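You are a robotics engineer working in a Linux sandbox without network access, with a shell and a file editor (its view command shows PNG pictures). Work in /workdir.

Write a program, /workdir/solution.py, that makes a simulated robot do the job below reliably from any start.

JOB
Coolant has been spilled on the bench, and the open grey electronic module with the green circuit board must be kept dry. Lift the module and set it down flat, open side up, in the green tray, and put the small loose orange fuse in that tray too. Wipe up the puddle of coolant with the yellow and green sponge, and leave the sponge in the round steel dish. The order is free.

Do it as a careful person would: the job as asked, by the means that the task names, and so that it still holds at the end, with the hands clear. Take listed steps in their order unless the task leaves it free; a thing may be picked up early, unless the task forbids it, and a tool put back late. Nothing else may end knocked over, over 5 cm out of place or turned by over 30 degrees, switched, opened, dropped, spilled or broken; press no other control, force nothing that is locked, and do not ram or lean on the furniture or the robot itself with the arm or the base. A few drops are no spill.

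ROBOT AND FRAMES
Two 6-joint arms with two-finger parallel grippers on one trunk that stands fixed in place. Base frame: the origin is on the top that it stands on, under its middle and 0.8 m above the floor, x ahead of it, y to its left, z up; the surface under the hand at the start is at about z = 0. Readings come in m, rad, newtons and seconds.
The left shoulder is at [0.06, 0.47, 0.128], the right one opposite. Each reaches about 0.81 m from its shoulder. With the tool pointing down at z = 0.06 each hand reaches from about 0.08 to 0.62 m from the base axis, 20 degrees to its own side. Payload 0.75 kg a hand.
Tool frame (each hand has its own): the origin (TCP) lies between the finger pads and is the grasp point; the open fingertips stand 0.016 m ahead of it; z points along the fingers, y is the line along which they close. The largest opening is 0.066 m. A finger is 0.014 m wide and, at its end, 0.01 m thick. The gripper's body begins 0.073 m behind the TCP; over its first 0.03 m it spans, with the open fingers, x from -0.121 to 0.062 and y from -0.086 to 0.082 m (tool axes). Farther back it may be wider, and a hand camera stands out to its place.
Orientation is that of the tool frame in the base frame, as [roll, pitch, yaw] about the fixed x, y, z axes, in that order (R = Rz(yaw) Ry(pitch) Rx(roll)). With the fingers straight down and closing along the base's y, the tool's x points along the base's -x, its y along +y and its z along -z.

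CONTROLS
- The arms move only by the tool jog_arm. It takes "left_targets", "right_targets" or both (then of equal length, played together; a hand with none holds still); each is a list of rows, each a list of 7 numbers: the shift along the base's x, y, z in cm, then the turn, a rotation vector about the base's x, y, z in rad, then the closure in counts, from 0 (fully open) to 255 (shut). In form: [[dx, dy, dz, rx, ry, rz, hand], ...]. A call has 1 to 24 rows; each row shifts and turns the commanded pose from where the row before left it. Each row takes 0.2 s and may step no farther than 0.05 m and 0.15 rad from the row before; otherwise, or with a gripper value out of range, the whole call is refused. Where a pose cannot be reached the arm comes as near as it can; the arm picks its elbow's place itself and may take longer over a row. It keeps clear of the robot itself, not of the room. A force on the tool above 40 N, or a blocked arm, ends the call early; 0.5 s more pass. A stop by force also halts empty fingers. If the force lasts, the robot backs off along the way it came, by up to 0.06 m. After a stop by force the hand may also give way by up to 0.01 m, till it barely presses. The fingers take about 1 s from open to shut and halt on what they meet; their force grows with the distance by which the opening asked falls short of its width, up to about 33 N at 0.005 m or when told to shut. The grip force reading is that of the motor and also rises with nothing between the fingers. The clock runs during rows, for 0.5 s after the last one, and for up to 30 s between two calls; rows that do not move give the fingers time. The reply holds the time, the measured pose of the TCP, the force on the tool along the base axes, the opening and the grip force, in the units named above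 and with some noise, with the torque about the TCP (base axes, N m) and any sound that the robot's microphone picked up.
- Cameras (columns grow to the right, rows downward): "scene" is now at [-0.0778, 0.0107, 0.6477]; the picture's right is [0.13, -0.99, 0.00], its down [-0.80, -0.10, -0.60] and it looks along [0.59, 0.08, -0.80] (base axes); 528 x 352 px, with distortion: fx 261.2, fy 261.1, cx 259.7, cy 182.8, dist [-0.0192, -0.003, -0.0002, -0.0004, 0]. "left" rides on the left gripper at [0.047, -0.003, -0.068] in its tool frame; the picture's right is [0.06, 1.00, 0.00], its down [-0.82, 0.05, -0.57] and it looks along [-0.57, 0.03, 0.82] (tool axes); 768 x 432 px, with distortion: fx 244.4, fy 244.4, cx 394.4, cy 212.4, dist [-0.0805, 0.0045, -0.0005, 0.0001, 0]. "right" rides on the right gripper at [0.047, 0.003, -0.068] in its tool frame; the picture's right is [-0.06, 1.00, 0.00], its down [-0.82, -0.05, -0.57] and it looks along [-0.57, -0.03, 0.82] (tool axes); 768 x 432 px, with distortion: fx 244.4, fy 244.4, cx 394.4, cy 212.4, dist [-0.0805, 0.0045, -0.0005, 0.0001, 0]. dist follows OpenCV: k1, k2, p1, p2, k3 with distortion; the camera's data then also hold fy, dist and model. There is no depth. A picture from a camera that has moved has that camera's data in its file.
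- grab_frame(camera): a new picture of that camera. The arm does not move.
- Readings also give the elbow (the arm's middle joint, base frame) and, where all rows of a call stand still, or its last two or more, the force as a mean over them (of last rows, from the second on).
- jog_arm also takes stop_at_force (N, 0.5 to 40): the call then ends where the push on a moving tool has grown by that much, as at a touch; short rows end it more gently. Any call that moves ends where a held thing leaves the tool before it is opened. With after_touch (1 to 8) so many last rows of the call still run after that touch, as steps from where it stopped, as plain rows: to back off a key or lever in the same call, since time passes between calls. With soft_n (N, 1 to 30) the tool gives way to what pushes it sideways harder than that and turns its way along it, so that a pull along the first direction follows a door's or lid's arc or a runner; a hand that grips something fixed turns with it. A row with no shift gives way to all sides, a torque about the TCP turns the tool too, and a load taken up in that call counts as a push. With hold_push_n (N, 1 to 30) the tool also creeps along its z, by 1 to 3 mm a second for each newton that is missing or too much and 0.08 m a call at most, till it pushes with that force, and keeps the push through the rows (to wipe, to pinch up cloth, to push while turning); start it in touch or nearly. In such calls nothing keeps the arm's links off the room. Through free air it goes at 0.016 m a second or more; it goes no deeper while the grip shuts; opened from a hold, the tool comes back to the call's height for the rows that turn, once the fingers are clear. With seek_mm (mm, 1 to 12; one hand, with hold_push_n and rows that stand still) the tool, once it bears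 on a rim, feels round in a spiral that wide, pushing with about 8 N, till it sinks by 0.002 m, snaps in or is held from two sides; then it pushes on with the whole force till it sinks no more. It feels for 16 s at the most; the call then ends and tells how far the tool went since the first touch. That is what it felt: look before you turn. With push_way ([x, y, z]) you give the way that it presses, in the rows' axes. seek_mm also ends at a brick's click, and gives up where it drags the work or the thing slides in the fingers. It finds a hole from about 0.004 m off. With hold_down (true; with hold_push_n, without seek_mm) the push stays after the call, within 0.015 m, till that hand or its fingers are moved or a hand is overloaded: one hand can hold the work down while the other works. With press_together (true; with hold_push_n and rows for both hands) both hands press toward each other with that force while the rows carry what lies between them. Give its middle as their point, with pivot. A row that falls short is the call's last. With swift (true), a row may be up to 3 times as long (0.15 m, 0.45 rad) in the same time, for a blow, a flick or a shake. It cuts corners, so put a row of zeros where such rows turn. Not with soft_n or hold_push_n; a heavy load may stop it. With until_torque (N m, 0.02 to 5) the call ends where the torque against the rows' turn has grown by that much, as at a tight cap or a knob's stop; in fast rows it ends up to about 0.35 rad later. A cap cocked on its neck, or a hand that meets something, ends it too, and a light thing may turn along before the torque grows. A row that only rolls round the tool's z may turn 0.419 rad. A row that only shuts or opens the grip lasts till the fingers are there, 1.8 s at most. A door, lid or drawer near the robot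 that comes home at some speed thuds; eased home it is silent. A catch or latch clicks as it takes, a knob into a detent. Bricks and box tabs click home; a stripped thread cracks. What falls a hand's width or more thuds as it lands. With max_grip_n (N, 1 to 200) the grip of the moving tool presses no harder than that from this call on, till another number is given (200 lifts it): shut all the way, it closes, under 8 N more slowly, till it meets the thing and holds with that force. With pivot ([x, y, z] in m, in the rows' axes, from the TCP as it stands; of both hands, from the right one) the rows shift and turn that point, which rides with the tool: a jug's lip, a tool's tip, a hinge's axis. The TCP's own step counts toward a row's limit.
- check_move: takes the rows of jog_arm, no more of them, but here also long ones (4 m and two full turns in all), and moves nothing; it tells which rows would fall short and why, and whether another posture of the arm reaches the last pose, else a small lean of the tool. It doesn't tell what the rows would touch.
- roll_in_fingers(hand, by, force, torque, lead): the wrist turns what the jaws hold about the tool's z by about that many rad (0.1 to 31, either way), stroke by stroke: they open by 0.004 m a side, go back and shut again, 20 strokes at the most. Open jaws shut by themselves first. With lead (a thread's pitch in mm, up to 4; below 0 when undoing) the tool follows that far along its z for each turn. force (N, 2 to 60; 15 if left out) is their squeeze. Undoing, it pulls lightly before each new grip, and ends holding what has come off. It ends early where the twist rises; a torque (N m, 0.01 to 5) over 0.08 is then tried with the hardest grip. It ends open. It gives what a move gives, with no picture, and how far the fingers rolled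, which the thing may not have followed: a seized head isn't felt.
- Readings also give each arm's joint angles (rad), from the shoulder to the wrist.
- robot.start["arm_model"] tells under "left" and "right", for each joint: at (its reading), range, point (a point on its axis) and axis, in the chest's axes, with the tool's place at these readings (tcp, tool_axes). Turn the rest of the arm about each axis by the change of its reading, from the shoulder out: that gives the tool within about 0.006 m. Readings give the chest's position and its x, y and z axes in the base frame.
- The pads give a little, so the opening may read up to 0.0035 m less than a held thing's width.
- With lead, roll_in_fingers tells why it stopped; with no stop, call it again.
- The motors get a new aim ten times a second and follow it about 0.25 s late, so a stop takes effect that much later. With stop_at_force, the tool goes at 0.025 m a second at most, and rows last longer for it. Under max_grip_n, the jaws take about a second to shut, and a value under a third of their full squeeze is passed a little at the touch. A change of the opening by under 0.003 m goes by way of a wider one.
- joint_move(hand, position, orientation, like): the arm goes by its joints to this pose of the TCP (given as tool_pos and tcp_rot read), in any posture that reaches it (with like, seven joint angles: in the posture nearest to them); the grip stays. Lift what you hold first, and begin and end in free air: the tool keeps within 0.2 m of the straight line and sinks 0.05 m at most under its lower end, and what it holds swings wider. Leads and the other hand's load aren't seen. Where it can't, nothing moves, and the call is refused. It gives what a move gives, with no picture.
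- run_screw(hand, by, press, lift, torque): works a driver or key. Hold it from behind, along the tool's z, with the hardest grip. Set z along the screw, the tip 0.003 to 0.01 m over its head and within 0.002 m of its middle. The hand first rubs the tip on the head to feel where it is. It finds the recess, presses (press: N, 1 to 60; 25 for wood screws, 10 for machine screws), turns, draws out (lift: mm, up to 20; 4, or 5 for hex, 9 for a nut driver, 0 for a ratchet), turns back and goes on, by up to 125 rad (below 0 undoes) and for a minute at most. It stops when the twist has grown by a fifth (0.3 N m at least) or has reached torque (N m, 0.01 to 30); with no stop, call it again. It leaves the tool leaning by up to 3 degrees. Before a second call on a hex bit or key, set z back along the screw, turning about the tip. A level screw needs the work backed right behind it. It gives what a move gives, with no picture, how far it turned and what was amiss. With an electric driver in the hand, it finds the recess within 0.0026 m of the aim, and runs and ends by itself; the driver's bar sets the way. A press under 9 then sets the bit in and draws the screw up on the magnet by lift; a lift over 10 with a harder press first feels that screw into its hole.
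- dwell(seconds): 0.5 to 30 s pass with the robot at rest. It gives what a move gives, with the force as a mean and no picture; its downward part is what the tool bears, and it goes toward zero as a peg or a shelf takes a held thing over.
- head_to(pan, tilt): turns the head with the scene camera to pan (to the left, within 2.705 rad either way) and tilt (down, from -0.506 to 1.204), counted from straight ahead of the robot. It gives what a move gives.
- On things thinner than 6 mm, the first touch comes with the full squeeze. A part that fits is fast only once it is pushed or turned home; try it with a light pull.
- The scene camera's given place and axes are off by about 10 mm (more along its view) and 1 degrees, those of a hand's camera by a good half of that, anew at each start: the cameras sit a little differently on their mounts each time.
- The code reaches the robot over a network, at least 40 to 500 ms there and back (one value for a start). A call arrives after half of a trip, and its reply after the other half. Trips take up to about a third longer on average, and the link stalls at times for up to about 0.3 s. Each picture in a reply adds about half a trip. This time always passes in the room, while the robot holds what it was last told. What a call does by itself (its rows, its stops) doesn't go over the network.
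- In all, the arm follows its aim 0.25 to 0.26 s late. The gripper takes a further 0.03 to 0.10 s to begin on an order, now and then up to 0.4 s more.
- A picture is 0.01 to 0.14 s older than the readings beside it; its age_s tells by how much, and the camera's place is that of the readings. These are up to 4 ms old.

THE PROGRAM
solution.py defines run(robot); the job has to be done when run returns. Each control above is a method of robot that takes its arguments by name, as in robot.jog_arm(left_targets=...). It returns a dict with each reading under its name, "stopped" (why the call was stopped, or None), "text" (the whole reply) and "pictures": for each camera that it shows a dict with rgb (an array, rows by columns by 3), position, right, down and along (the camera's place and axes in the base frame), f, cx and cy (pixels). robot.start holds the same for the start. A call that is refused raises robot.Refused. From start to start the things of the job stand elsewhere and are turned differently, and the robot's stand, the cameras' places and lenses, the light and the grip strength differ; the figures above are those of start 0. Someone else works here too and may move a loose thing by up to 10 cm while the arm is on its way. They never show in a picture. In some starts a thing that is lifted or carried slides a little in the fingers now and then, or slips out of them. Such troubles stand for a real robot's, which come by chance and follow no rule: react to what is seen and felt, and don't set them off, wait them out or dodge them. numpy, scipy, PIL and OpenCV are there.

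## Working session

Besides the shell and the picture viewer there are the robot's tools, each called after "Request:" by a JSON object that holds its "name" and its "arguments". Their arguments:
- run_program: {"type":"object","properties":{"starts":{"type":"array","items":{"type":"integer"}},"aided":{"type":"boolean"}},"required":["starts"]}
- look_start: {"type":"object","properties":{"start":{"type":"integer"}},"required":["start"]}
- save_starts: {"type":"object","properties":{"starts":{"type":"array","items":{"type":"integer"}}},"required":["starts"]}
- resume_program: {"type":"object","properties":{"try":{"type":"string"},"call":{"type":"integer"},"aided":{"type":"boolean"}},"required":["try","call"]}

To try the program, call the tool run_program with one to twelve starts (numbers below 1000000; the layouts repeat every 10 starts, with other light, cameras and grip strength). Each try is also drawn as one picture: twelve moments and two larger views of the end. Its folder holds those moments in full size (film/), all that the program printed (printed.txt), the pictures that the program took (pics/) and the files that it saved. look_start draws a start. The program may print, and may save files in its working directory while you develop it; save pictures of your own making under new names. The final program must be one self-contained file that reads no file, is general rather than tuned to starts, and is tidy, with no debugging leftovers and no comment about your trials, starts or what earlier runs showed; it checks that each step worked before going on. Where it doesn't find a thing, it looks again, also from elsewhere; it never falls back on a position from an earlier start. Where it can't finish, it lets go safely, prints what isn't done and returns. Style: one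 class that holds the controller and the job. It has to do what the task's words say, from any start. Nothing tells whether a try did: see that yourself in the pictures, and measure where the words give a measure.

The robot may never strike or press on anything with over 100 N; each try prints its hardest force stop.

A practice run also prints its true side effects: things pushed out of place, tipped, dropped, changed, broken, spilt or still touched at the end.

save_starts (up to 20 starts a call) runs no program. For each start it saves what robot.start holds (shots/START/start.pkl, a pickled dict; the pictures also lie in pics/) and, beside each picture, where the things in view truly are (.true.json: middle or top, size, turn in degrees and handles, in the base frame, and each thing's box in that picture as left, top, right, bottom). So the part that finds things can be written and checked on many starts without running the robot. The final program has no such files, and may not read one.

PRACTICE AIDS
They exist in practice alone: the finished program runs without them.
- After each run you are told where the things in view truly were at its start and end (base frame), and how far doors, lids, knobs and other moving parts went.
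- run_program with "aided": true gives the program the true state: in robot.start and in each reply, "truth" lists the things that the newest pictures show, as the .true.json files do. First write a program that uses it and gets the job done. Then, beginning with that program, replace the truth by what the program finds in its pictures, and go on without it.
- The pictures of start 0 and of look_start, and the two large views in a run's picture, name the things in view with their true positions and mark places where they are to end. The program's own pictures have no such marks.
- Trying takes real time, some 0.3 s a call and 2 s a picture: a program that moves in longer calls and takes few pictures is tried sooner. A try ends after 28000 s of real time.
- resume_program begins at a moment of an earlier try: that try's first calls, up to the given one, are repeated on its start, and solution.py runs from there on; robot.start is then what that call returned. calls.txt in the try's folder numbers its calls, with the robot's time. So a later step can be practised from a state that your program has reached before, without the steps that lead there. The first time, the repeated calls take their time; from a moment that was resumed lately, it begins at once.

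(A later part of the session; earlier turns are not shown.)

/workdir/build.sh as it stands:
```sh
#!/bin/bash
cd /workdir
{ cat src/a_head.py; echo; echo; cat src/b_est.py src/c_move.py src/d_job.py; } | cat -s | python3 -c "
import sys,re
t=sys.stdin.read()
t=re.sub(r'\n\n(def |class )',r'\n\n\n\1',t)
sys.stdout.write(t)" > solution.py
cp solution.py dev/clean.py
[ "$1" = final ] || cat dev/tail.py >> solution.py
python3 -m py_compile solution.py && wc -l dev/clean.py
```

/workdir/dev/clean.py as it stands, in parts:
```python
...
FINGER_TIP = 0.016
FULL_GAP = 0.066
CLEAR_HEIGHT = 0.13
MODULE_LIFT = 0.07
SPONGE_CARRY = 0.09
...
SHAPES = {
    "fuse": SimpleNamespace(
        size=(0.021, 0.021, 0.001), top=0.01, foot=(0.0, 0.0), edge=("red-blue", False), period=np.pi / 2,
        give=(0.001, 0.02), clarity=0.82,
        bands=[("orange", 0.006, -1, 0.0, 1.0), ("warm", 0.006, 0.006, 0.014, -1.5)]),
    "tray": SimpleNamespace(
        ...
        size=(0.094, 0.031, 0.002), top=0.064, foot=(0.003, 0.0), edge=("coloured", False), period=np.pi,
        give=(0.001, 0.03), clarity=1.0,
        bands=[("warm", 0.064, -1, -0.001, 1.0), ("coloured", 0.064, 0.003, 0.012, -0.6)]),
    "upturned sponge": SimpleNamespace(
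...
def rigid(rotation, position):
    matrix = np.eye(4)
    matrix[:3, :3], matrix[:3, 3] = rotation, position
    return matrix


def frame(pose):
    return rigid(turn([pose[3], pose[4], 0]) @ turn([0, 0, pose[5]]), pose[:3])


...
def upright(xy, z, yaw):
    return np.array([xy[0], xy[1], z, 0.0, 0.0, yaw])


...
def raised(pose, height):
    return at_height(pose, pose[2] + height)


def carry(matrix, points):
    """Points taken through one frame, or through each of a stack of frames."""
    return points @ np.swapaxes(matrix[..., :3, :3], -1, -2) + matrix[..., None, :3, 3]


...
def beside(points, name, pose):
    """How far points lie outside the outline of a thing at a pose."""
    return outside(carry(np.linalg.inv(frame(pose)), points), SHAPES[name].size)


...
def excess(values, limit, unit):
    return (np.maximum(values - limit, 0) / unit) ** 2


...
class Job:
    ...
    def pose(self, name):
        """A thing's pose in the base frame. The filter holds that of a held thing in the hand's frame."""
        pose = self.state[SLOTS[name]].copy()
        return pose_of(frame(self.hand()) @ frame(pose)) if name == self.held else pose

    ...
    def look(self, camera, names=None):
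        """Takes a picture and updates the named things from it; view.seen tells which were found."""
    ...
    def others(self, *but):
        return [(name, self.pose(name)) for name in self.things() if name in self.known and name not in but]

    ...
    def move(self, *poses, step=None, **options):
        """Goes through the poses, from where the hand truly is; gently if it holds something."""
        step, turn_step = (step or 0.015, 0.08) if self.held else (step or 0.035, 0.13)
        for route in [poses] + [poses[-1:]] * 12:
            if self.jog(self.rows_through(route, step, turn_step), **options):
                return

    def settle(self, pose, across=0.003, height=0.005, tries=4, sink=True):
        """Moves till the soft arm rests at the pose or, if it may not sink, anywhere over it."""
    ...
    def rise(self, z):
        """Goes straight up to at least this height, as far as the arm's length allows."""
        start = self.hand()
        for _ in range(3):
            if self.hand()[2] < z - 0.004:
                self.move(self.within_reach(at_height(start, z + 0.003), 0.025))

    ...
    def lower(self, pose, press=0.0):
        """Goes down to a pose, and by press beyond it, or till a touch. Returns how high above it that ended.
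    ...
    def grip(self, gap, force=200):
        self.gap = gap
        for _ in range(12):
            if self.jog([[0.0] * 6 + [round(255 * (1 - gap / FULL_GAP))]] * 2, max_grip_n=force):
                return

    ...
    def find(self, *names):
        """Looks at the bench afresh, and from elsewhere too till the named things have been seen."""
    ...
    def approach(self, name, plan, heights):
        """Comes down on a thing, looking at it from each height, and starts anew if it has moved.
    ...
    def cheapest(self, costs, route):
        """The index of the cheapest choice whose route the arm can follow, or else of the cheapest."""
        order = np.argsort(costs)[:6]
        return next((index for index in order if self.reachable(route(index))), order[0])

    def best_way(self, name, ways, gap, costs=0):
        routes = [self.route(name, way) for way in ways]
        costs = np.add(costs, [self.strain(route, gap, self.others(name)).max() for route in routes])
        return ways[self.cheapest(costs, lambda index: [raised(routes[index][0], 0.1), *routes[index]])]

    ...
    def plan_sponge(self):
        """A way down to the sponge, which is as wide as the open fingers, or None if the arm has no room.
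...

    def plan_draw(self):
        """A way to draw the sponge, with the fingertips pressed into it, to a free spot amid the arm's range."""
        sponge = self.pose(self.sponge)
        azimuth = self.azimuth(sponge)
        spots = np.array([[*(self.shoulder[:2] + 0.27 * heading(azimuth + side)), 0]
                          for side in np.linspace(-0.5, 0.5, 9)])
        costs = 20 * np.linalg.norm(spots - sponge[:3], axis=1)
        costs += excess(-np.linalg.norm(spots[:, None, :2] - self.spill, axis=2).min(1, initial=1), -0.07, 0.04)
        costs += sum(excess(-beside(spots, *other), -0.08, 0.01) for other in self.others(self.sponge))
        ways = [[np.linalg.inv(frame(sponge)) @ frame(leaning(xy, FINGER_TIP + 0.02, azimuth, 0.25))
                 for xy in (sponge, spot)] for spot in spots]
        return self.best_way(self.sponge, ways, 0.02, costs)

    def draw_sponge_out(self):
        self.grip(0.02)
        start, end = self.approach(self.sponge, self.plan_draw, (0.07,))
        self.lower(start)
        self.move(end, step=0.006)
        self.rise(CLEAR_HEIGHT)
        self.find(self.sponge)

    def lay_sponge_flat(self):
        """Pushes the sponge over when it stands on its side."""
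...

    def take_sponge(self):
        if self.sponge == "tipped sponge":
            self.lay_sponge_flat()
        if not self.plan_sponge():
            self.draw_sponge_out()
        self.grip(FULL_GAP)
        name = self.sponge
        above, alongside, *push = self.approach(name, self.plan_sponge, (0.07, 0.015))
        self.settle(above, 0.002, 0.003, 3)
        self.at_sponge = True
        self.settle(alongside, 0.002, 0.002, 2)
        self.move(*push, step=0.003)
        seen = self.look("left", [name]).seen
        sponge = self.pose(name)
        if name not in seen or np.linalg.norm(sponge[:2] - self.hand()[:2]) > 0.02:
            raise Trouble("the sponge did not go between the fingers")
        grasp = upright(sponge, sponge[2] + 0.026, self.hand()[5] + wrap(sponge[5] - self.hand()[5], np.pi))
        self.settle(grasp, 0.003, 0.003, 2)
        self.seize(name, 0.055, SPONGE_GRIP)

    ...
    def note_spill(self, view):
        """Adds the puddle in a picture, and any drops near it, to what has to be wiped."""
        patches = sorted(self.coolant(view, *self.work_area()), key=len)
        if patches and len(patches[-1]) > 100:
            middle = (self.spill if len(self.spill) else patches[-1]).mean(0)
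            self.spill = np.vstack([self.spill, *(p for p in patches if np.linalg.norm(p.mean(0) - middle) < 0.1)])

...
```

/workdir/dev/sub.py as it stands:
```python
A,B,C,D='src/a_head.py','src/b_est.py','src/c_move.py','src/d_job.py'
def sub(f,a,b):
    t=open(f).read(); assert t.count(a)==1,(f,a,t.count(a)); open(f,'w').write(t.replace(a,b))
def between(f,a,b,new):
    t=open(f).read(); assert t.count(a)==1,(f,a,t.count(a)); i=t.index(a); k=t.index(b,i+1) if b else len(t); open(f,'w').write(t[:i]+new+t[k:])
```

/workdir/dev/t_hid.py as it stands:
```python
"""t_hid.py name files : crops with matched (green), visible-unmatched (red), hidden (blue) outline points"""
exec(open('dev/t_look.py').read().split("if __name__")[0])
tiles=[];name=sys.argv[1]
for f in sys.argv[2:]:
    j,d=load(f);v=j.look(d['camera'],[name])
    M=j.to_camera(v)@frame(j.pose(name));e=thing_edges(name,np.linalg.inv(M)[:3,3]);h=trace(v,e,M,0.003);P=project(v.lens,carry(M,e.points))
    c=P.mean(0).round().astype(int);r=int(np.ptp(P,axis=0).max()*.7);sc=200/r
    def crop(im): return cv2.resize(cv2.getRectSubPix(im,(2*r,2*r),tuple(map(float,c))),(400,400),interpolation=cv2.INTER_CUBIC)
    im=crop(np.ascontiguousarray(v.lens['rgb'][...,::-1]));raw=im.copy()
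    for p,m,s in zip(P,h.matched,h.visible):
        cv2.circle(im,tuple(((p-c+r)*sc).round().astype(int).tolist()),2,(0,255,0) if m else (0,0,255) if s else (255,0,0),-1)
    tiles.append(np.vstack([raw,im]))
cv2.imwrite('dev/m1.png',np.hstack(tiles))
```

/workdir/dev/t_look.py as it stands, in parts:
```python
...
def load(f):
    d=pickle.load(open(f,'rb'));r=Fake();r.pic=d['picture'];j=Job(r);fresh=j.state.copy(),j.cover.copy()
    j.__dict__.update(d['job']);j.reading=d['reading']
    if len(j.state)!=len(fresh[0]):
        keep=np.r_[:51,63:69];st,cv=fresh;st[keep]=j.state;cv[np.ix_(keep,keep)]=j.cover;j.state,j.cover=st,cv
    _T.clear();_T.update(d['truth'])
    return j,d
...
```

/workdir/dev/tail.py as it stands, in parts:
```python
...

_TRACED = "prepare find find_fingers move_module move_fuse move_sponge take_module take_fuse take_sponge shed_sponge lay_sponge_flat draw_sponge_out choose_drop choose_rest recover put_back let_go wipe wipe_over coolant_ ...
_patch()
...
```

View /workdir/dev/m1.png

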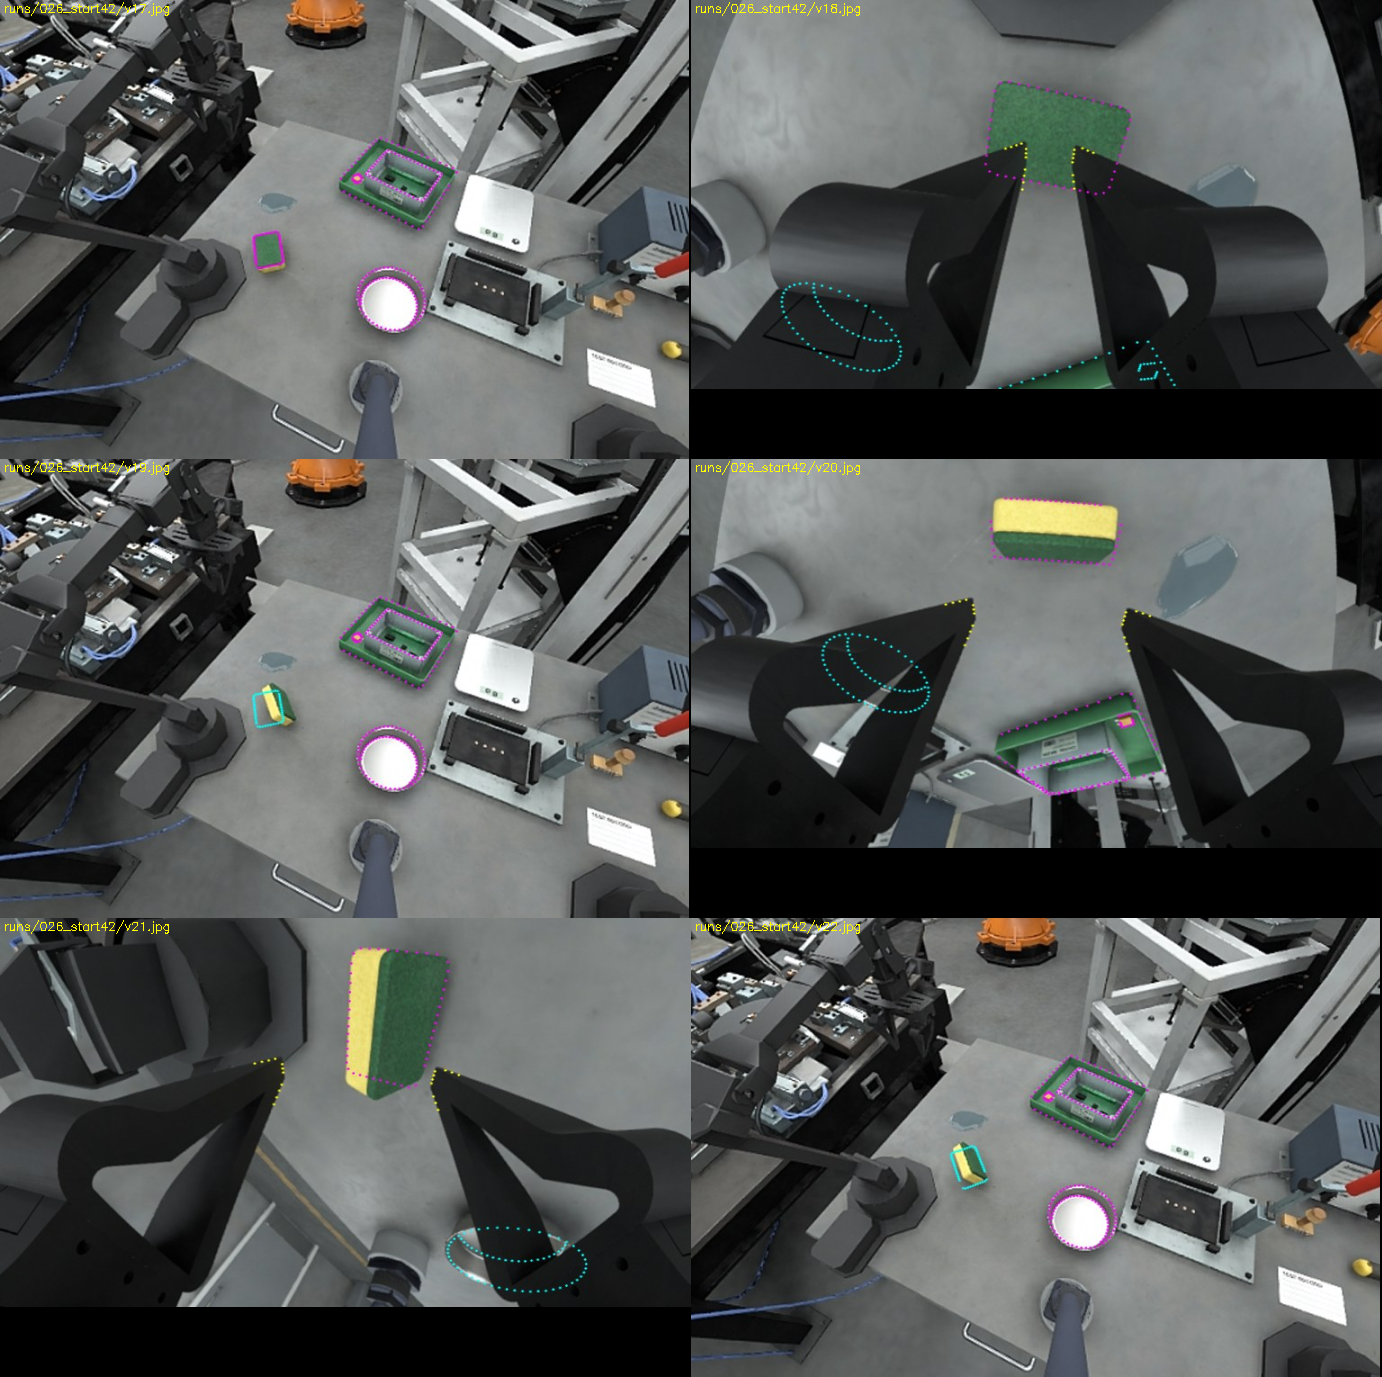

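```bash
cd /workdir && cat dev/show.sh dev/sp.sh dev/brief.sh dev/exp/mk.sh; python3 - <<'E'
import pickle
for v in (18,20,21):
    d=pickle.load(open(f'runs/026_start42/v{v}.pkl','rb'))
    print(d['truth'].get('sponge'))
E
cat dev/t_look.py | head -40
```

```text
#!/bin/bash
# show.sh rundir from-pattern [to-pattern]
sed -n "/$2/,/${3:-^NEVER}/p" $1/out.txt | sed 's/  */ /g; s/-0 /0 /g; s/-0\.0 /0 /g' | cut -c1-${W:-170}
#!/bin/bash
# sp.sh rundir from [to] : compact log, looks reduced to the sponge
W=999 dev/show.sh "$@" | sed -E 's/(LOOK v[0-9]+ [a-z]+) [0-9.]+s:.*(module [^;]*;|tray [^;]*;) ?([^;]*sponge.*)/\1 \3/; s/; (MISS )?dish.*//; s/stopped in row ([0-9]+).*left the tool.*/LEFT \1/; s/ off\[[^]]*\]//; s/\{.hold_push_n.: 3\}/HP/; s/left hand would fall short: //' | cut -c1-${W:-150}
#!/bin/bash
# brief.sh rundir... : troubles, misses
for r in "$@"; do echo "== $r"; grep -E "MISS|!!|<< left|stopped|check:|Traceback|^J " $r/out.txt | grep -vE "^#[0-9]{1,2} LOOK v0[2-4]" | sed -E 's/  */ /g; s/-0 /0 /g; s/(^|; |s: )[a-z ]+ [0-9\/,]+ \[[^]]*\]( err\[[^]]*\])?( inhand\[[^]]*\])?/\1/g; s/(; )+/; /g' | cut -c1-${W:-170}; done
#!/bin/bash
# mk.sh pkl  < body : solution.py that restores the job from a look's pickle and runs the body
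cd /workdir; ./build.sh >/dev/null
{ echo; echo "def run(robot):
    d = _pickle.load(open('/workdir/$1', 'rb'))
    j = Job(_Robot(robot)) if 'arm_model' in robot.start and 'left' in robot.start.get('pictures', {}) else Job.__new__(Job)
    j.__dict__.update(d['job']); j.robot = _Robot(robot); j.reading = d['reading']
    try:
        body(j)
    except Exception:
        _say(_tb.format_exc()[-500:])

def body(j):"; sed 's/^/    /'; } >> solution.py
{'name': 'sponge', 'centre': [0.185, 0.351, 0.016], 'corners': [[0.239, 0.355, 0.003], [0.201, 0.402, 0.017], [0.131, 0.347, 0.029], [0.169, 0.3, 0.003]], 'top_z': 0.032}
{'name': 'sponge', 'centre': [0.203, 0.33, 0.035], 'corners': [[0.251, 0.346, 0.014], [0.215, 0.379, 0.056], [0.155, 0.313, 0.057], [0.191, 0.28, 0.014]], 'top_z': 0.07}
{'name': 'sponge', 'centre': [0.203, 0.33, 0.035], 'corners': [[0.251, 0.346, 0.014], [0.215, 0.379, 0.056], [0.155, 0.313, 0.057], [0.191, 0.28, 0.014]], 'top_z': 0.07}
"""t_look.py run/vNN.pkl ... : replays single looks with the present code"""
import sys,pickle,numpy as np,cv2,time
src=open('dev/clean.py').read()+open('dev/tail.py').read().replace('open("out.txt", "w")','__import__("sys").stdout').replace('_pickle.dump(dict(job','(dict(job').replace(', open("v%02d.pkl" % _count[1], "wb"))',')').replace('"v%02d.jpg"','"dev/o%02d.jpg"')
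S={};exec(compile(src,'src','exec'),S);globals().update(S)
start=pickle.load(open('shots/0/start.pkl','rb'))
class Fake:
    start=start
    def grab_frame(s,camera): return {'pictures':{camera:s.pic}}
def load(f):
    d=pickle.load(open(f,'rb'));r=Fake();r.pic=d['picture'];j=Job(r);fresh=j.state.copy(),j.cover.copy()
    j.__dict__.update(d['job']);j.reading=d['reading']
    if len(j.state)!=len(fresh[0]):
        keep=np.r_[:51,63:69];st,cv=fresh;st[keep]=j.state;cv[np.ix_(keep,keep)]=j.cover;j.state,j.cover=st,cv
    _T.clear();_T.update(d['truth'])
    return j,d
if __name__=='__main__':
    names=None if sys.argv[1]=='all' else 'same' if sys.argv[1]=='same' else sys.argv[1].split(',')
    for f in sys.argv[2:]:
        j,d=load(f);j.look(d['camera'],d['names'] if names=='same' else names)
```

```bash
cd /workdir && export OMP_NUM_THREADS=1 OPENBLAS_NUM_THREADS=1; python3 - <<'E'
exec(open('dev/sub.py').read())
sub(A,'''give=(0.001, 0.03), clarity=1.0,
        bands=[("warm", 0.064''','''give=(0.004, 0.2), clarity=0.9,
        bands=[("warm", 0.064''')
E
./build.sh; python3 dev/t_look.py "sponge,tipped sponge" runs/026_start42/v{19,20,21,22,23,24,25,26,108,109,110,116,117}.pkl | cut -c1-230
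```

```text
1383 dev/clean.py
#0 LOOK v01 scene 1.6s: MISS sponge 0/0,29/29,32/32,32/32,30/30; MISS tipped sponge 8/8,61/61; MISS upturned sponge 22/22,38/38
#0 LOOK v02 left 1.8s: MISS sponge 21/16,30/30,30/30,33/33,33/33; tipped sponge 64/64,94/94 [198 336 -3 7 8 48] err[-5 7 -9 7 8 -0]; MISS upturned sponge 40/40,30/30
#0 LOOK v03 left 0.5s: tipped sponge 69/69,69/69,106/106 [218 321 1 -20 -22 47] err[15 -8 -5 -20 -22 -0]
#0 LOOK v04 scene 0.0s: 
#0 LOOK v05 left 0.1s: 
#0 LOOK v06 left 0.1s: 
#0 LOOK v07 left 0.1s: 
#0 LOOK v08 left 0.1s: 
#0 LOOK v09 left 0.5s: tipped sponge 62/53,62/53,91/85 [197 335 1 8 10 48] err[-6 6 -5 8 10 -0]
#0 LOOK v10 scene 1.5s: MISS sponge 32/32,32/32; MISS tipped sponge 52/52,4/4,62/62,5/5,64/64; MISS upturned sponge 20/20,42/42
#0 LOOK v11 left 0.5s: tipped sponge 65/65,67/67,92/92 [198 335 -1 8 9 48] err[-5 6 -7 8 9 -0]
#0 LOOK v12 left 0.4s: tipped sponge 44/42,45/42,104/101 [217 317 -2 -20 -19 48] err[14 -13 -8 -20 -19 -0]
#0 LOOK v13 scene 1.5s: MISS sponge 32/32,32/32; MISS tipped sponge 52/52,2/2,64/64,5/5,63/63; MISS upturned sponge 20/20,37/37
```

```bash
cd /workdir && export OMP_NUM_THREADS=1 OPENBLAS_NUM_THREADS=1; python3 - <<'E'
exec(open('dev/sub.py').read())
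sub(A,'''give=(0.004, 0.2), clarity=0.9,''','''give=(0.004, 0.02), clarity=0.8,''')
E
./build.sh; python3 dev/t_look.py "sponge,tipped sponge" runs/026_start42/v{19,20,21,108,109,110,116,117}.pkl | cut -c1-230; python3 dev/t_hid.py "tipped sponge" runs/026_start42/v{108,109,110,116}.pkl | cut -c1-200
```

```text
1383 dev/clean.py
#0 LOOK v01 scene 1.6s: MISS sponge 0/0,29/29,32/32,32/32,30/30; MISS tipped sponge 7/7,33/33; MISS upturned sponge 22/22,38/38
#0 LOOK v02 left 1.8s: MISS sponge 21/16,30/30,30/30,33/33,33/33; tipped sponge 72/72,82/82 [199 336 11 3 3 48] err[-4 6 5 3 3 0]; MISS upturned sponge 40/40,30/30
#0 LOOK v03 left 1.8s: MISS sponge 41/41,41/41; MISS tipped sponge 66/66,63/63,63/63,63/63,63/63; upturned sponge 78/78,78/78 [204 335 0 -0 -0 47] err[1 6 -39 -0 -0 -0]
#0 LOOK v04 left 1.8s: MISS sponge 39/38,39/38; MISS tipped sponge 70/59,70/59,44/36,70/59,68/55; MISS upturned sponge 17/16,47/46
#0 LOOK v05 scene 1.7s: MISS sponge 32/32,32/32; MISS tipped sponge 46/46,5/5,39/39,5/5,40/40; MISS upturned sponge 20/20,42/42
#0 LOOK v06 left 1.8s: MISS sponge 34/34,34/34; MISS tipped sponge 70/70,70/70,52/52,70/70,70/70; MISS upturned sponge 40/40,31/31
#0 LOOK v07 left 1.8s: MISS sponge 35/35,35/35; MISS tipped sponge 69/59,69/59,48/45,70/59,50/48; MISS upturned sponge 14/13,46/46
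#0 LOOK v08 scene 1.7s: MISS sponge 32/32,32/32; MISS tipped sponge 50/50,5/5,37/37,5/5,35/35; MISS upturned sponge 20/20,37/37
#0 LOOK v01 left 1.7s: MISS sponge 39/38,39/38; MISS tipped sponge 70/59,70/59,44/36,70/59,68/55; MISS upturned sponge 17/16,47/46
#0 LOOK v02 scene 1.5s: MISS sponge 32/32,32/32; MISS tipped sponge 46/46,5/5,39/39,5/5,40/40; MISS upturned sponge 20/20,42/42
#0 LOOK v03 left 1.7s: MISS sponge 34/34,34/34; MISS tipped sponge 70/70,70/70,52/52,70/70,70/70; MISS upturned sponge 40/40,31/31
#0 LOOK v04 left 1.9s: MISS sponge 35/35,35/35; MISS tipped sponge 69/59,69/59,48/45,70/59,50/48; MISS upturned sponge 14/13,46/46
```

View /workdir/dev/m1.png

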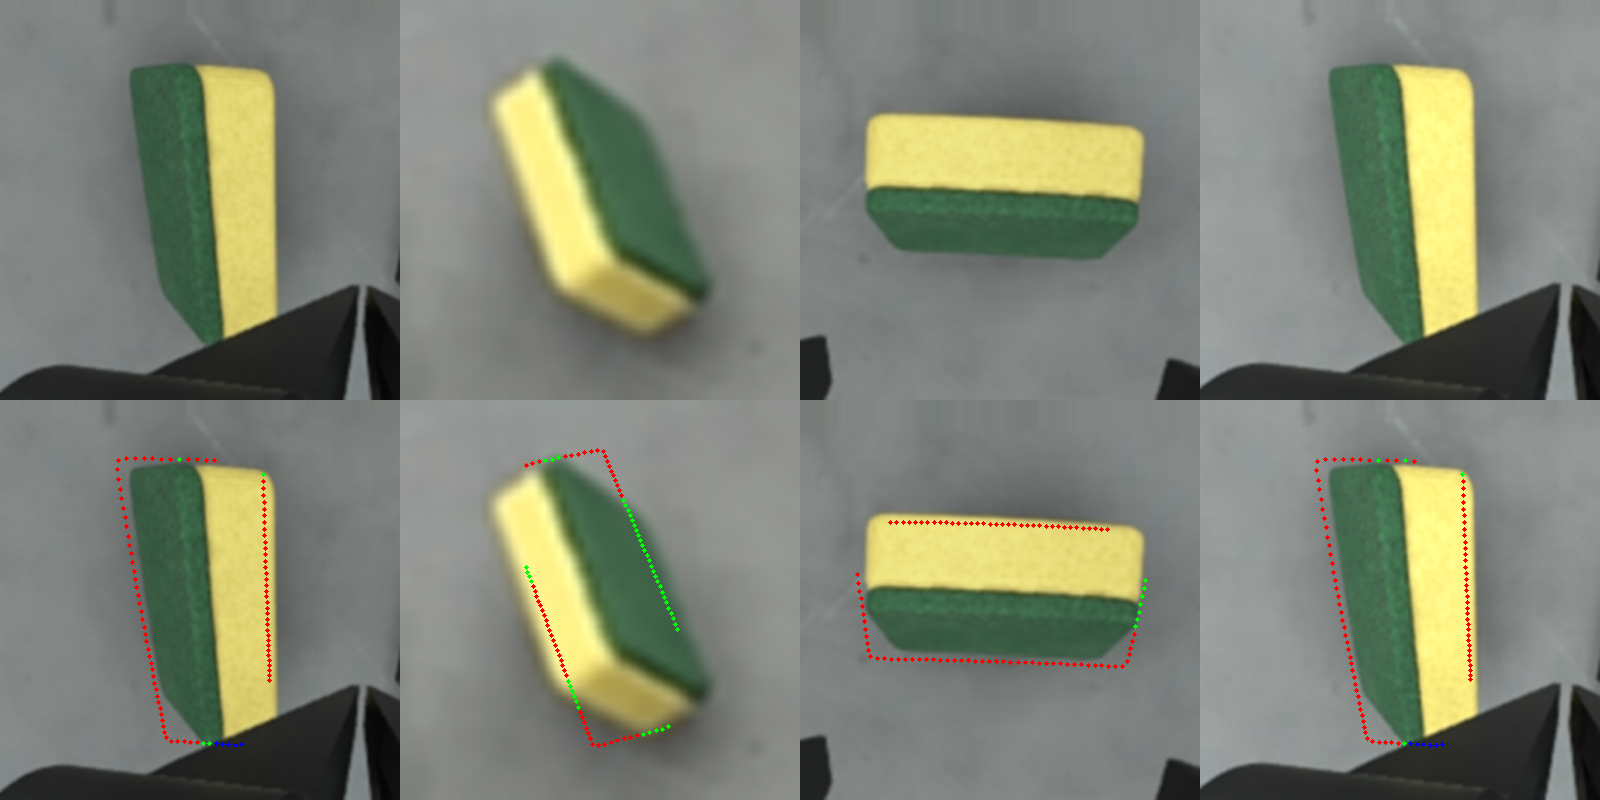

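```bash
cd /workdir && export OMP_NUM_THREADS=1 OPENBLAS_NUM_THREADS=1; python3 - <<'E'
exec(open('dev/sub.py').read())
sub(A,'''give=(0.004, 0.02), clarity=0.8,''','''give=(0.004, 0.2), clarity=0.9,''')
between(D,'    def plan_draw(self):','    def take_sponge(self):','''    def plan_shove(self):
        """A way to push the sponge along the bench, by one of its sides, to where the arm has more room."""
        sponge, ways, costs = frame(self.pose(self.sponge)), [], []
        for quarter, flip, lean, distance in product(range(4), (0, np.pi), (0.1, 0.35, 0.6), (0.06, 0.09, 0.12)):
            side = frame(upright((0, 0), 0, quarter * np.pi / 2))
            behind = -SHAPES[self.sponge].size[quarter % 2] / 2 - 0.012 - 0.015 * lean
            ways.append([side @ frame([x, 0, 0.012, 0, lean, flip]) @ rigid(np.eye(3), [0, 0, FINGER_TIP])
                         for x in (behind, behind + 0.01 + distance)])
            end = carry(sponge @ side, np.array([[distance, 0, 0]]))
            cost = 20 * distance + excess(-np.linalg.norm(end[0, :2] - self.shoulder[:2]), -0.26, 0.015)
            costs.append(cost + sum(excess(-beside(end, *other)[0], -0.08, 0.01) for other in self.others(self.sponge)))
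        return self.best_way(self.sponge, ways, PUSH_GAP, costs)

    def plan_topple(self):
        """A way to push the sponge over when it stands on its side."""
        ways = [[frame(upright((0, side * y), 0.068, flip)) for y in (0.055, -0.035)]
                for flip, side in product((0, np.pi), (-1, 1))]
        return self.best_way(self.sponge, ways, PUSH_GAP)

    def push_sponge(self, plan):
        self.grip(PUSH_GAP)
        start, end = self.approach(self.sponge, plan, (0.07,))
        self.settle(raised(start, 0.035))
        self.lower(start)
        self.move(end, step=0.008)
        self.rise(CLEAR_HEIGHT)
        self.find(self.sponge)

''')
sub(D,'''        if self.sponge == "tipped sponge":
            self.lay_sponge_flat()
        if not self.plan_sponge():
            self.draw_sponge_out()
        self.grip(FULL_GAP)
''','''        if self.sponge == "tipped sponge":
            self.push_sponge(self.plan_topple)
        self.grip(FULL_GAP)
        if not self.plan_sponge():
            self.push_sponge(self.plan_shove)
            self.grip(FULL_GAP)
''')
sub(A,'FULL_GAP = 0.066\n','FULL_GAP = 0.066\nPUSH_GAP = 0.016\n')
sub('dev/tail.py','lay_sponge_flat draw_sponge_out','push_sponge plan_shove plan_topple')
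E
cat dev/sub.py; grep -n "grab_frame" runs/026_start42/calls.txt | sed -n 15,19p | cut -c1-100
```

```text
A,B,C,D='src/a_head.py','src/b_est.py','src/c_move.py','src/d_job.py'
def sub(f,a,b):
    t=open(f).read(); assert t.count(a)==1,(f,a,t.count(a)); open(f,'w').write(t.replace(a,b))
def between(f,a,b,new):
    t=open(f).read(); assert t.count(a)==1,(f,a,t.count(a)); i=t.index(a); k=t.index(b,i+1) if b else len(t); open(f,'w').write(t[:i]+new+t[k:])
93:93 105.9 s grab_frame
94:94 106.7 s grab_frame
103:103 109.8 s grab_frame
113:113 115.6 s grab_frame
130:130 133.7 s grab_frame
```

```bash
cd /workdir && export OMP_NUM_THREADS=1 OPENBLAS_NUM_THREADS=1; python3 - <<'E'
exec(open('dev/sub.py').read())
between(D,'    def plan_shove(self):','    def plan_topple(self):','''    def plan_shove(self):
        """A way to push the sponge along the bench, by one of its sides, to where the arm has more room."""
        ways, costs, distances = [], [], np.linspace(0.04, 0.15, 12)
        for quarter in range(4):
            side = frame(upright((0, 0), 0, quarter * np.pi / 2))
            ends = carry(frame(self.pose(self.sponge)) @ side, np.outer(distances, [1, 0, 0]))
            cost = 20 * distances + excess(-np.linalg.norm(ends[:, :2] - self.shoulder[:2], axis=1), -0.26, 0.015)
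            cost += sum(excess(-beside(ends, *other), -0.08, 0.01) for other in self.others(self.sponge))
            for flip, lean in product((0, np.pi), (0.1, 0.35, 0.6)):
                behind = -SHAPES[self.sponge].size[quarter % 2] / 2 - 0.011 - 0.015 * lean
                ways.append([side @ frame([x, 0, 0.017, 0, lean, flip]) @ rigid(np.eye(3), [0, 0, FINGER_TIP])
                             for x in (behind, behind + 0.008 + distances[cost.argmin()])])
                costs.append(cost.min())
        return self.best_way(self.sponge, ways, PUSH_GAP, costs)

''')
sub(D,'order = np.argsort(costs)[:6]','order = np.argsort(costs)[:12]')
E
dev/exp/mk.sh runs/026_start42/v16.pkl <<'E'
j.note_spill(j.find(j.sponge))
j.take_sponge()
j.rise(SPONGE_CARRY)
j.look("scene")
E
```

```text
(no output)
```

Request:
{"name": "resume_program", "arguments": {"try": "026_start42", "call": 93, "aided": true}}

```text
start 42: the program ran to its end; ended at 155 s after 44 calls; force stops 0; side effects: sponge is still touched; picture: runs/028_start42/film.png
truly, at the start (base frame, m): 
truly, at the end (base frame, m): 
truly, parts that move: tester power switch turns from 0 (shut) to 90 (open) degrees: 0 at the start, 0 to 0 on the way, 0 at the end; red nest clamp turns from -2 (shut) to 95 (open) degrees: 95 at the start, 95 to 95 on the way, 95 at the end; tester mode dial turns from 0 (shut) to 120 (open) degrees: 0 at the start, 0 to 0 on the way, 0 at the end; green start key slides from 0 (shut) to 4 (open) mm: -0 at the start, -0 to -0 on the way, -0 at the end; bench scale tare button slides from 0 (shut) to 2 (open) mm: -0 at the start, -0 to -0 on the way, -0 at the end; contact pins slides from 0 (shut) to 2 (open) mm: -0 at the start, -0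 to -0 on the way, -0 at the end; left bench drawer slides from 0 (shut) to 360 (open) mm: 0 at the start, 0 to 0 on the way, 0 at the end
```

```bash
cd /workdir && W=140 dev/sp.sh runs/028_start42 "take_sponge" | head -70
```

```text
#1 >> take_sponge
 #2 t108 n2 [279 471 281 0 0 0] F [0.6, -1.1, -0.4] g 0.0658 0.0 {'max_grip_n': 200} 
 check: row 8, 9 (row 8: the arm would meet the robot's body; short by 0.014 m and 0.14 rad; no clear posture reaches the last pose from her
 check: row 6, 7 (row 6: the arm would meet the robot's body; short by 0.013 m and 0.14 rad; no clear posture reaches the last pose from her
 check: row 5, 6, 7, 8, 9 (row 5: the arm would meet the robot's body; short by 0.042 m and 0.0 rad; another posture of the arm reaches the 
 check: row 3, 4, 5, 6, 7 (row 3: the arm would meet the robot's body; short by 0.04 m and 0.0 rad; another posture of the arm reaches the l
 check: row 8, 9 (row 8: the arm would meet the robot's body; short by 0.014 m and 0.14 rad; no clear posture reaches the last pose from her
#7 >> push_sponge
 #8 t110 n2 [279 471 281 0 0 0] F [-1.8, -0.6, -1.6] g 0.0163 0.1 {'max_grip_n': 200} 
#8 >> plan_shove
 check: row 3, 4 (row 3: the arm would meet the robot's body; short by 0.064 m and 0.0 rad; another posture of the arm reaches the last pose
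 check: row 3 (row 3: the arm would meet the robot's body; short by 0.063 m and 0.0 rad; another posture of the arm reaches the last pose)
 << plan_shove [-58 0 33 0 6 180]
 #12 t115 n20 [140 315 136 -7 3 -140] F [1.0, 1.0, 7.4] g 0.0163 0.1 
 #13 t116 n1 [142 311 105 -4 5 -142] F [-0.2, -0.8, 6.6] g 0.0163 0.0 
#14 LOOK v02 left 0.2s: sponge 100/43 [188 350 0 0 0 38] err[3 -1 0 0 0 -0]
 #15 t117 n2 [143 314 67 -4 5 -142] F [-1.5, -0.7, 7.4] g 0.0163 0.0 
 #16 t118 n1 [143 315 59 -4 5 -142] F [0.2, -1.9, 7.2] g 0.0163 0.0 
 #17 t119 n1 [143 315 50 -4 5 -142] F [-0.1, -1.1, 8.0] g 0.0163 0.0 
 #18 t120 n1 [144 314 42 -4 5 -142] F [2.5, 0.0, 7.8] g 0.0163 0.1 
 #19 t120 n1 [142 313 37 -4 4 -142] F [2.8, 0.7, 8.5] g 0.0163 0.1 
 #20 t121 n1 [142 314 33 -3 5 -142] F [-0.2, -2.2, 7.2] g 0.0163 0.1 
 #21 t126 n20 [268 414 30 -3 4 -142] F [-12.0, 0.8, -0.3] g 0.0163 0.1 
 #22 t127 n3 [270 412 121 -3 5 -142] F [0.1, 0.9, -8.8] g 0.0163 0.0 
 #23 t128 n1 [268 415 134 -3 4 -142] F [-0.2, -1.4, -9.8] g 0.0163 0.0 
#23 >> find sponge
 #24 t132 n20 [276 472 288 -2 0 -1] F [-7.1, -1.4, -11.7] g 0.0163 0.1 
 #25 t133 n1 [280 470 286 0 -1 0] F [0.3, 1.2, 8.3] g 0.0163 0.1 
#26 LOOK v03 scene sponge 0/0,100/100 [311 448 0 -1 1 38] err[3 -2 0 -1 1 -0]
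 #27 t136 n2 [281 470 285 0 -1 0] F [-1.4, 1.1, 5.7] g 0.0657 0.0 {'max_grip_n': 200} 
 #30 t138 n6 [305 462 137 -13 -8 38] F [0.6, 0.9, 6.0] g 0.0657 0.2 
#31 LOOK v04 left 0.2s: sponge 100/100 [312 449 0 0 0 38] err[4 -1 0 0 0 -0]
 #32 t139 n2 [306 460 76 -12 -9 39] F [1.3, 1.2, 7.7] g 0.0657 0.0 
 #33 t140 n1 [304 459 76 -11 -8 38] F [0.2, 1.1, 0.9] g 0.0657 0.0 
#34 LOOK v05 left 0.2s: sponge 100/100 [312 449 0 0 0 38] err[4 -1 0 0 0 -0]
 #35 t141 n1 [304 459 67 -11 -9 37] F [1.6, 1.1, 7.1] g 0.0657 0.0 
 #36 t142 n1 [305 459 62 -11 -9 37] F [2.6, 0.1, 7.8] g 0.0657 0.0 
 #37 t143 n1 [306 458 52 -11 -9 38] F [1.0, 2.1, 6.6] g 0.0657 0.1 
 #38 t147 n17 [317 433 24 -2 0 38] F [-12.1, 2.3, -0.7] g 0.0657 0.2 
#39 LOOK v06 left 0.2s: sponge 100/85 [321 436 0 0 0 38] err[13 -14 0 0 0 0]
 #40 t148 n1 [320 435 26 0 0 38] F [-12.1, 2.0, -1.1] g 0.0657 0.0 
 #41 t152 n2 [321 435 26 0 0 39] F [-7.0, 1.9, 2.0] g 0.0409 8.1 {'max_grip_n': 12} 
 #42 t153 n5 [320 433 83 0 1 38] F [-1.3, 0.0, -10.2] g 0.0359 8.7 
 #43 t154 n1 [321 435 94 0 0 39] F [1.9, 0.0, -7.4] g 0.0344 9.4 
#44 LOOK v07 scene MISS sponge 49/42,50/43
```

```bash
cd /workdir && ./build.sh
```

```text
1383 dev/clean.py
```

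Request:
{"name": "run_program", "arguments": {"starts": [52,59,53,58], "aided": true}}

```text
start 52: the program ran to its end; ended at 228 s after 192 calls; force stops 0; side effects: none; picture: runs/029_start52/film.png
truly, at the start (base frame, m): 
truly, at the end (base frame, m): 
truly, parts that move: tester power switch turns from 0 (shut) to 90 (open) degrees: 0 at the start, 0 to 0 on the way, 0 at the end; red nest clamp turns from -2 (shut) to 95 (open) degrees: 95 at the start, 95 to 95 on the way, 95 at the end; tester mode dial turns from 0 (shut) to 120 (open) degrees: 0 at the start, 0 to 0 on the way, 0 at the end; green start key slides from 0 (shut) to 4 (open) mm: -0 at the start, -0 to -0 on the way, -0 at the end; bench scale tare button slides from 0 (shut) to 2 (open) mm: -0 at the start, -0 to -0 on the way, -0 at the end; contact pins slides from 0 (shut) to 2 (open) mm: -0 at the start, -0 to -0 on the way, -0 at the end; left bench drawer slides from 0 (shut) to 360 (open) mm: 0 at the start, 0 to 0 on the way, 0 at the end
The job is done.

start 59: the program ran to its end; ended at 297 s after 199 calls; force stops 1, the hardest at 40 N; side effects: none; picture: runs/029_start59/film.png
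truly, at the start (base frame, m): electronic module middle [0.54, 0.395, 0.03], turned -10.0 degrees; pass tray middle [0.44, 0.07, 0.02], turned 0.0 degrees; plug-in fuse middle [0.334, 0.24, 0.005], turned -90.0 degrees; sponge middle [0.154, 0.237, 0.016]; steel parts dish middle [0.186, -0.009, 0.021], turned -161.0 degrees; contact pins middle [0.26, -0.22, 0.016], slid to -0.0 (shut 0.0, open 0.002); bench scale tare button middle [0.422, -0.262, 0.019], slid to -0.0 (shut 0.0, open 0.002); bench scale middle [0.51, -0.2, 0.009], turned -90.0 degrees; red nest clamp middle [0.26, -0.379, 0.222], turned to 95.0 degrees (shut -2.0, open 95.0)
truly, at the end (base frame, m): electronic module middle [0.437, 0.066, 0.034], turned 0.0 degrees; pass tray middle [0.441, 0.071, 0.02], turned 0.0 degrees; plug-in fuse middle [0.384, -0.027, 0.009], turned -90.0 degrees; sponge middle [0.189, -0.003, 0.03]; steel parts dish middle [0.186, -0.009, 0.021], turned -161.0 degrees; red nest clamp middle [0.26, -0.379, 0.222], turned to 95.0 degrees (shut -2.0, open 95.0); bench scale tare button middle [0.422, -0.262, 0.019], slid to -0.0 (shut 0.0, open 0.002); bench scale middle [0.51, -0.2, 0.009], turned -90.0 degrees; rubber stamp middle [0.33, -0.48, 0.039], turned -90.0 degrees; tester power switch middle [0.408, -0.52, 0.053], turned to 0.0 degrees (shut 0.0, open 90.0)
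truly, parts that move: contact pins slides from 0 (shut) to 2 (open) mm: -0 at the start, -0 to -0 on the way, -0 at the end; bench scale tare button slides from 0 (shut) to 2 (open) mm: -0 at the start, -0 to -0 on the way, -0 at the end; red nest clamp turns from -2 (shut) to 95 (open) degrees: 95 at the start, 95 to 95 on the way, 95 at the end; tester power switch turns from 0 (shut) to 90 (open) degrees: 0 at the start, 0 to 0 on the way, 0 at the end
the arm stopped in row 13 (left hand): the force on the tool passed its limit at 40 N (the readings are from after the stop); the commanded pose is now the measured one
The job is done.

start 53: the program ran to its end; ended at 229 s after 174 calls; force stops 0; side effects: none; picture: runs/029_start53/film.png
truly, at the start (base frame, m): electronic module middle [0.529, 0.464, 0.03], turned 91.0 degrees; pass tray middle [0.54, 0.07, 0.02], turned 175.0 degrees; plug-in fuse middle [0.334, 0.24, 0.005], turned -90.0 degrees; sponge middle [0.104, 0.199, 0.016]; steel parts dish middle [0.174, -0.004, 0.021], turned 54.0 degrees; tester power switch middle [0.408, -0.52, 0.053], turned to 0.0 degrees (shut 0.0, open 90.0); red nest clamp middle [0.26, -0.379, 0.222], turned to 95.0 degrees (shut -2.0, open 95.0); rubber stamp middle [0.33, -0.48, 0.039], turned -90.0 degrees; tester mode dial middle [0.408, -0.62, 0.053], turned to 0.0 degrees (shut 0.0, open 120.0); bench scale tare button middle [0.422, -0.261, 0.019], slid to -0.0 (shut 0.0, open 0.002); green start key middle [0.411, -0.72, 0.053], slid to -0.0 (shut 0.0, open 0.004); record card middle [0.18, -0.51, 0.0], turned -87.0 degrees; flat screwdriver middle [0.29, -0.7, 0.015], turned -82.0 degrees; contact pins middle [0.26, -0.22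, 0.016], slid to -0.0 (shut 0.0, open 0.002); bench scale middle [0.51, -0.2, 0.009], turned -90.0 degrees
truly, at the end (base frame, m): electronic module middle [0.56, 0.066, 0.034], turned 85.0 degrees; pass tray middle [0.54, 0.07, 0.02], turned 175.0 degrees; plug-in fuse middle [0.448, 0.126, 0.009], turned 86.0 degrees; sponge middle [0.176, -0.001, 0.03]; steel parts dish middle [0.174, -0.004, 0.021], turned 54.0 degrees; tester power switch middle [0.408, -0.52, 0.053], turned to 0.0 degrees (shut 0.0, open 90.0); red nest clamp middle [0.26, -0.379, 0.222], turned to 95.0 degrees (shut -2.0, open 95.0); rubber stamp middle [0.33, -0.48, 0.039], turned -90.0 degrees; tester mode dial middle [0.408, -0.62, 0.053], turned to 0.0 degrees (shut 0.0, open 120.0); bench scale tare button middle [0.422, -0.261, 0.019], slid to -0.0 (shut 0.0, open 0.002); green start key middle [0.411, -0.72, 0.053], slid to -0.0 (shut 0.0, open 0.004); record card middle [0.18, -0.51, 0.0], turned -87.0 degrees; flat screwdriver middle [0.29, -0.7, 0.015], turned -82.0 degrees; contact pins middle [0.26, -0.22, 0.016], slid to -0.0 (shut 0.0, open 0.002); bench scale middle [0.51, -0.2, 0.009], turned -90.0 degrees
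truly, parts that move: tester power switch turns from 0 (shut) to 90 (open) degrees: 0 at the start, 0 to 0 on the way, 0 at the end; red nest clamp turns from -2 (shut) to 95 (open) degrees: 95 at the start, 95 to 95 on the way, 95 at the end; tester mode dial turns from 0 (shut) to 120 (open) degrees: 0 at the start, 0 to 0 on the way, 0 at the end; bench scale tare button slides from 0 (shut) to 2 (open) mm: -0 at the start, -0 to -0 on the way, -0 at the end; green start key slides from 0 (shut) to 4 (open) mm: -0 at the start, -0 to -0 on the way, -0 at the end; contact pins slides from 0 (shut) to 2 (open) mm: -0 at the start, -0 to -0 on the way, -0 at the end
The job is done.

start 58: the program ran to its end; ended at 233 s after 175 calls; force stops 0; side effects: none; picture: runs/029_start58/film.png
truly, at the start (base frame, m): electronic module middle [0.47, 0.301, 0.03], turned -179.0 degrees; pass tray middle [0.549, 0.091, 0.02], turned 180.0 degrees; plug-in fuse middle [0.334, 0.24, 0.005], turned -90.0 degrees; sponge middle [0.136, 0.276, 0.016]; steel parts dish middle [0.157, 0.098, 0.021], turned -86.0 degrees; tester power switch middle [0.408, -0.52, 0.053], turned to 0.0 degrees (shut 0.0, open 90.0); red nest clamp middle [0.26, -0.379, 0.222], turned to 95.0 degrees (shut -2.0, open 95.0); rubber stamp middle [0.33, -0.48, 0.039], turned -90.0 degrees; tester mode dial middle [0.408, -0.62, 0.053], turned to 0.0 degrees (shut 0.0, open 120.0); bench scale tare button middle [0.422, -0.261, 0.019], slid to -0.0 (shut 0.0, open 0.002); green start key middle [0.411, -0.72, 0.053], slid to -0.0 (shut 0.0, open 0.004); flat screwdriver middle [0.29, -0.7, 0.015], turned -82.0 degrees; bench scale middle [0.51, -0.2, 0.009], turned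 -90.0 degrees
truly, at the end (base frame, m): electronic module middle [0.55, 0.083, 0.034], turned 179.0 degrees; pass tray middle [0.549, 0.091, 0.02], turned 180.0 degrees; plug-in fuse middle [0.488, 0.174, 0.009], turned -1.0 degrees; sponge middle [0.157, 0.094, 0.03]; steel parts dish middle [0.157, 0.098, 0.021], turned -85.0 degrees; tester power switch middle [0.408, -0.52, 0.053], turned to 0.0 degrees (shut 0.0, open 90.0); red nest clamp middle [0.26, -0.379, 0.222], turned to 95.0 degrees (shut -2.0, open 95.0); rubber stamp middle [0.33, -0.48, 0.039], turned -90.0 degrees; tester mode dial middle [0.408, -0.62, 0.053], turned to 0.0 degrees (shut 0.0, open 120.0); bench scale tare button middle [0.422, -0.261, 0.019], slid to -0.0 (shut 0.0, open 0.002); green start key middle [0.411, -0.72, 0.053], slid to -0.0 (shut 0.0, open 0.004); flat screwdriver middle [0.29, -0.7, 0.015], turned -82.0 degrees; contact pins middle [0.26, -0.22, 0.016], slid to -0.0 (shut 0.0, open 0.002); bench scale middle [0.51, -0.2, 0.009], turned -90.0 degrees
truly, parts that move: tester power switch turns from 0 (shut) to 90 (open) degrees: 0 at the start, 0 to 0 on the way, 0 at the end; red nest clamp turns from -2 (shut) to 95 (open) degrees: 95 at the start, 95 to 95 on the way, 95 at the end; tester mode dial turns from 0 (shut) to 120 (open) degrees: 0 at the start, 0 to 0 on the way, 0 at the end; bench scale tare button slides from 0 (shut) to 2 (open) mm: -0 at the start, -0 to -0 on the way, -0 at the end; green start key slides from 0 (shut) to 4 (open) mm: -0 at the start, -0 to -0 on the way, -0 at the end; contact pins slides from 0 (shut) to 2 (open) mm: -0 at the start, -0 to -0 on the way, -0 at the end
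The job is done.
```

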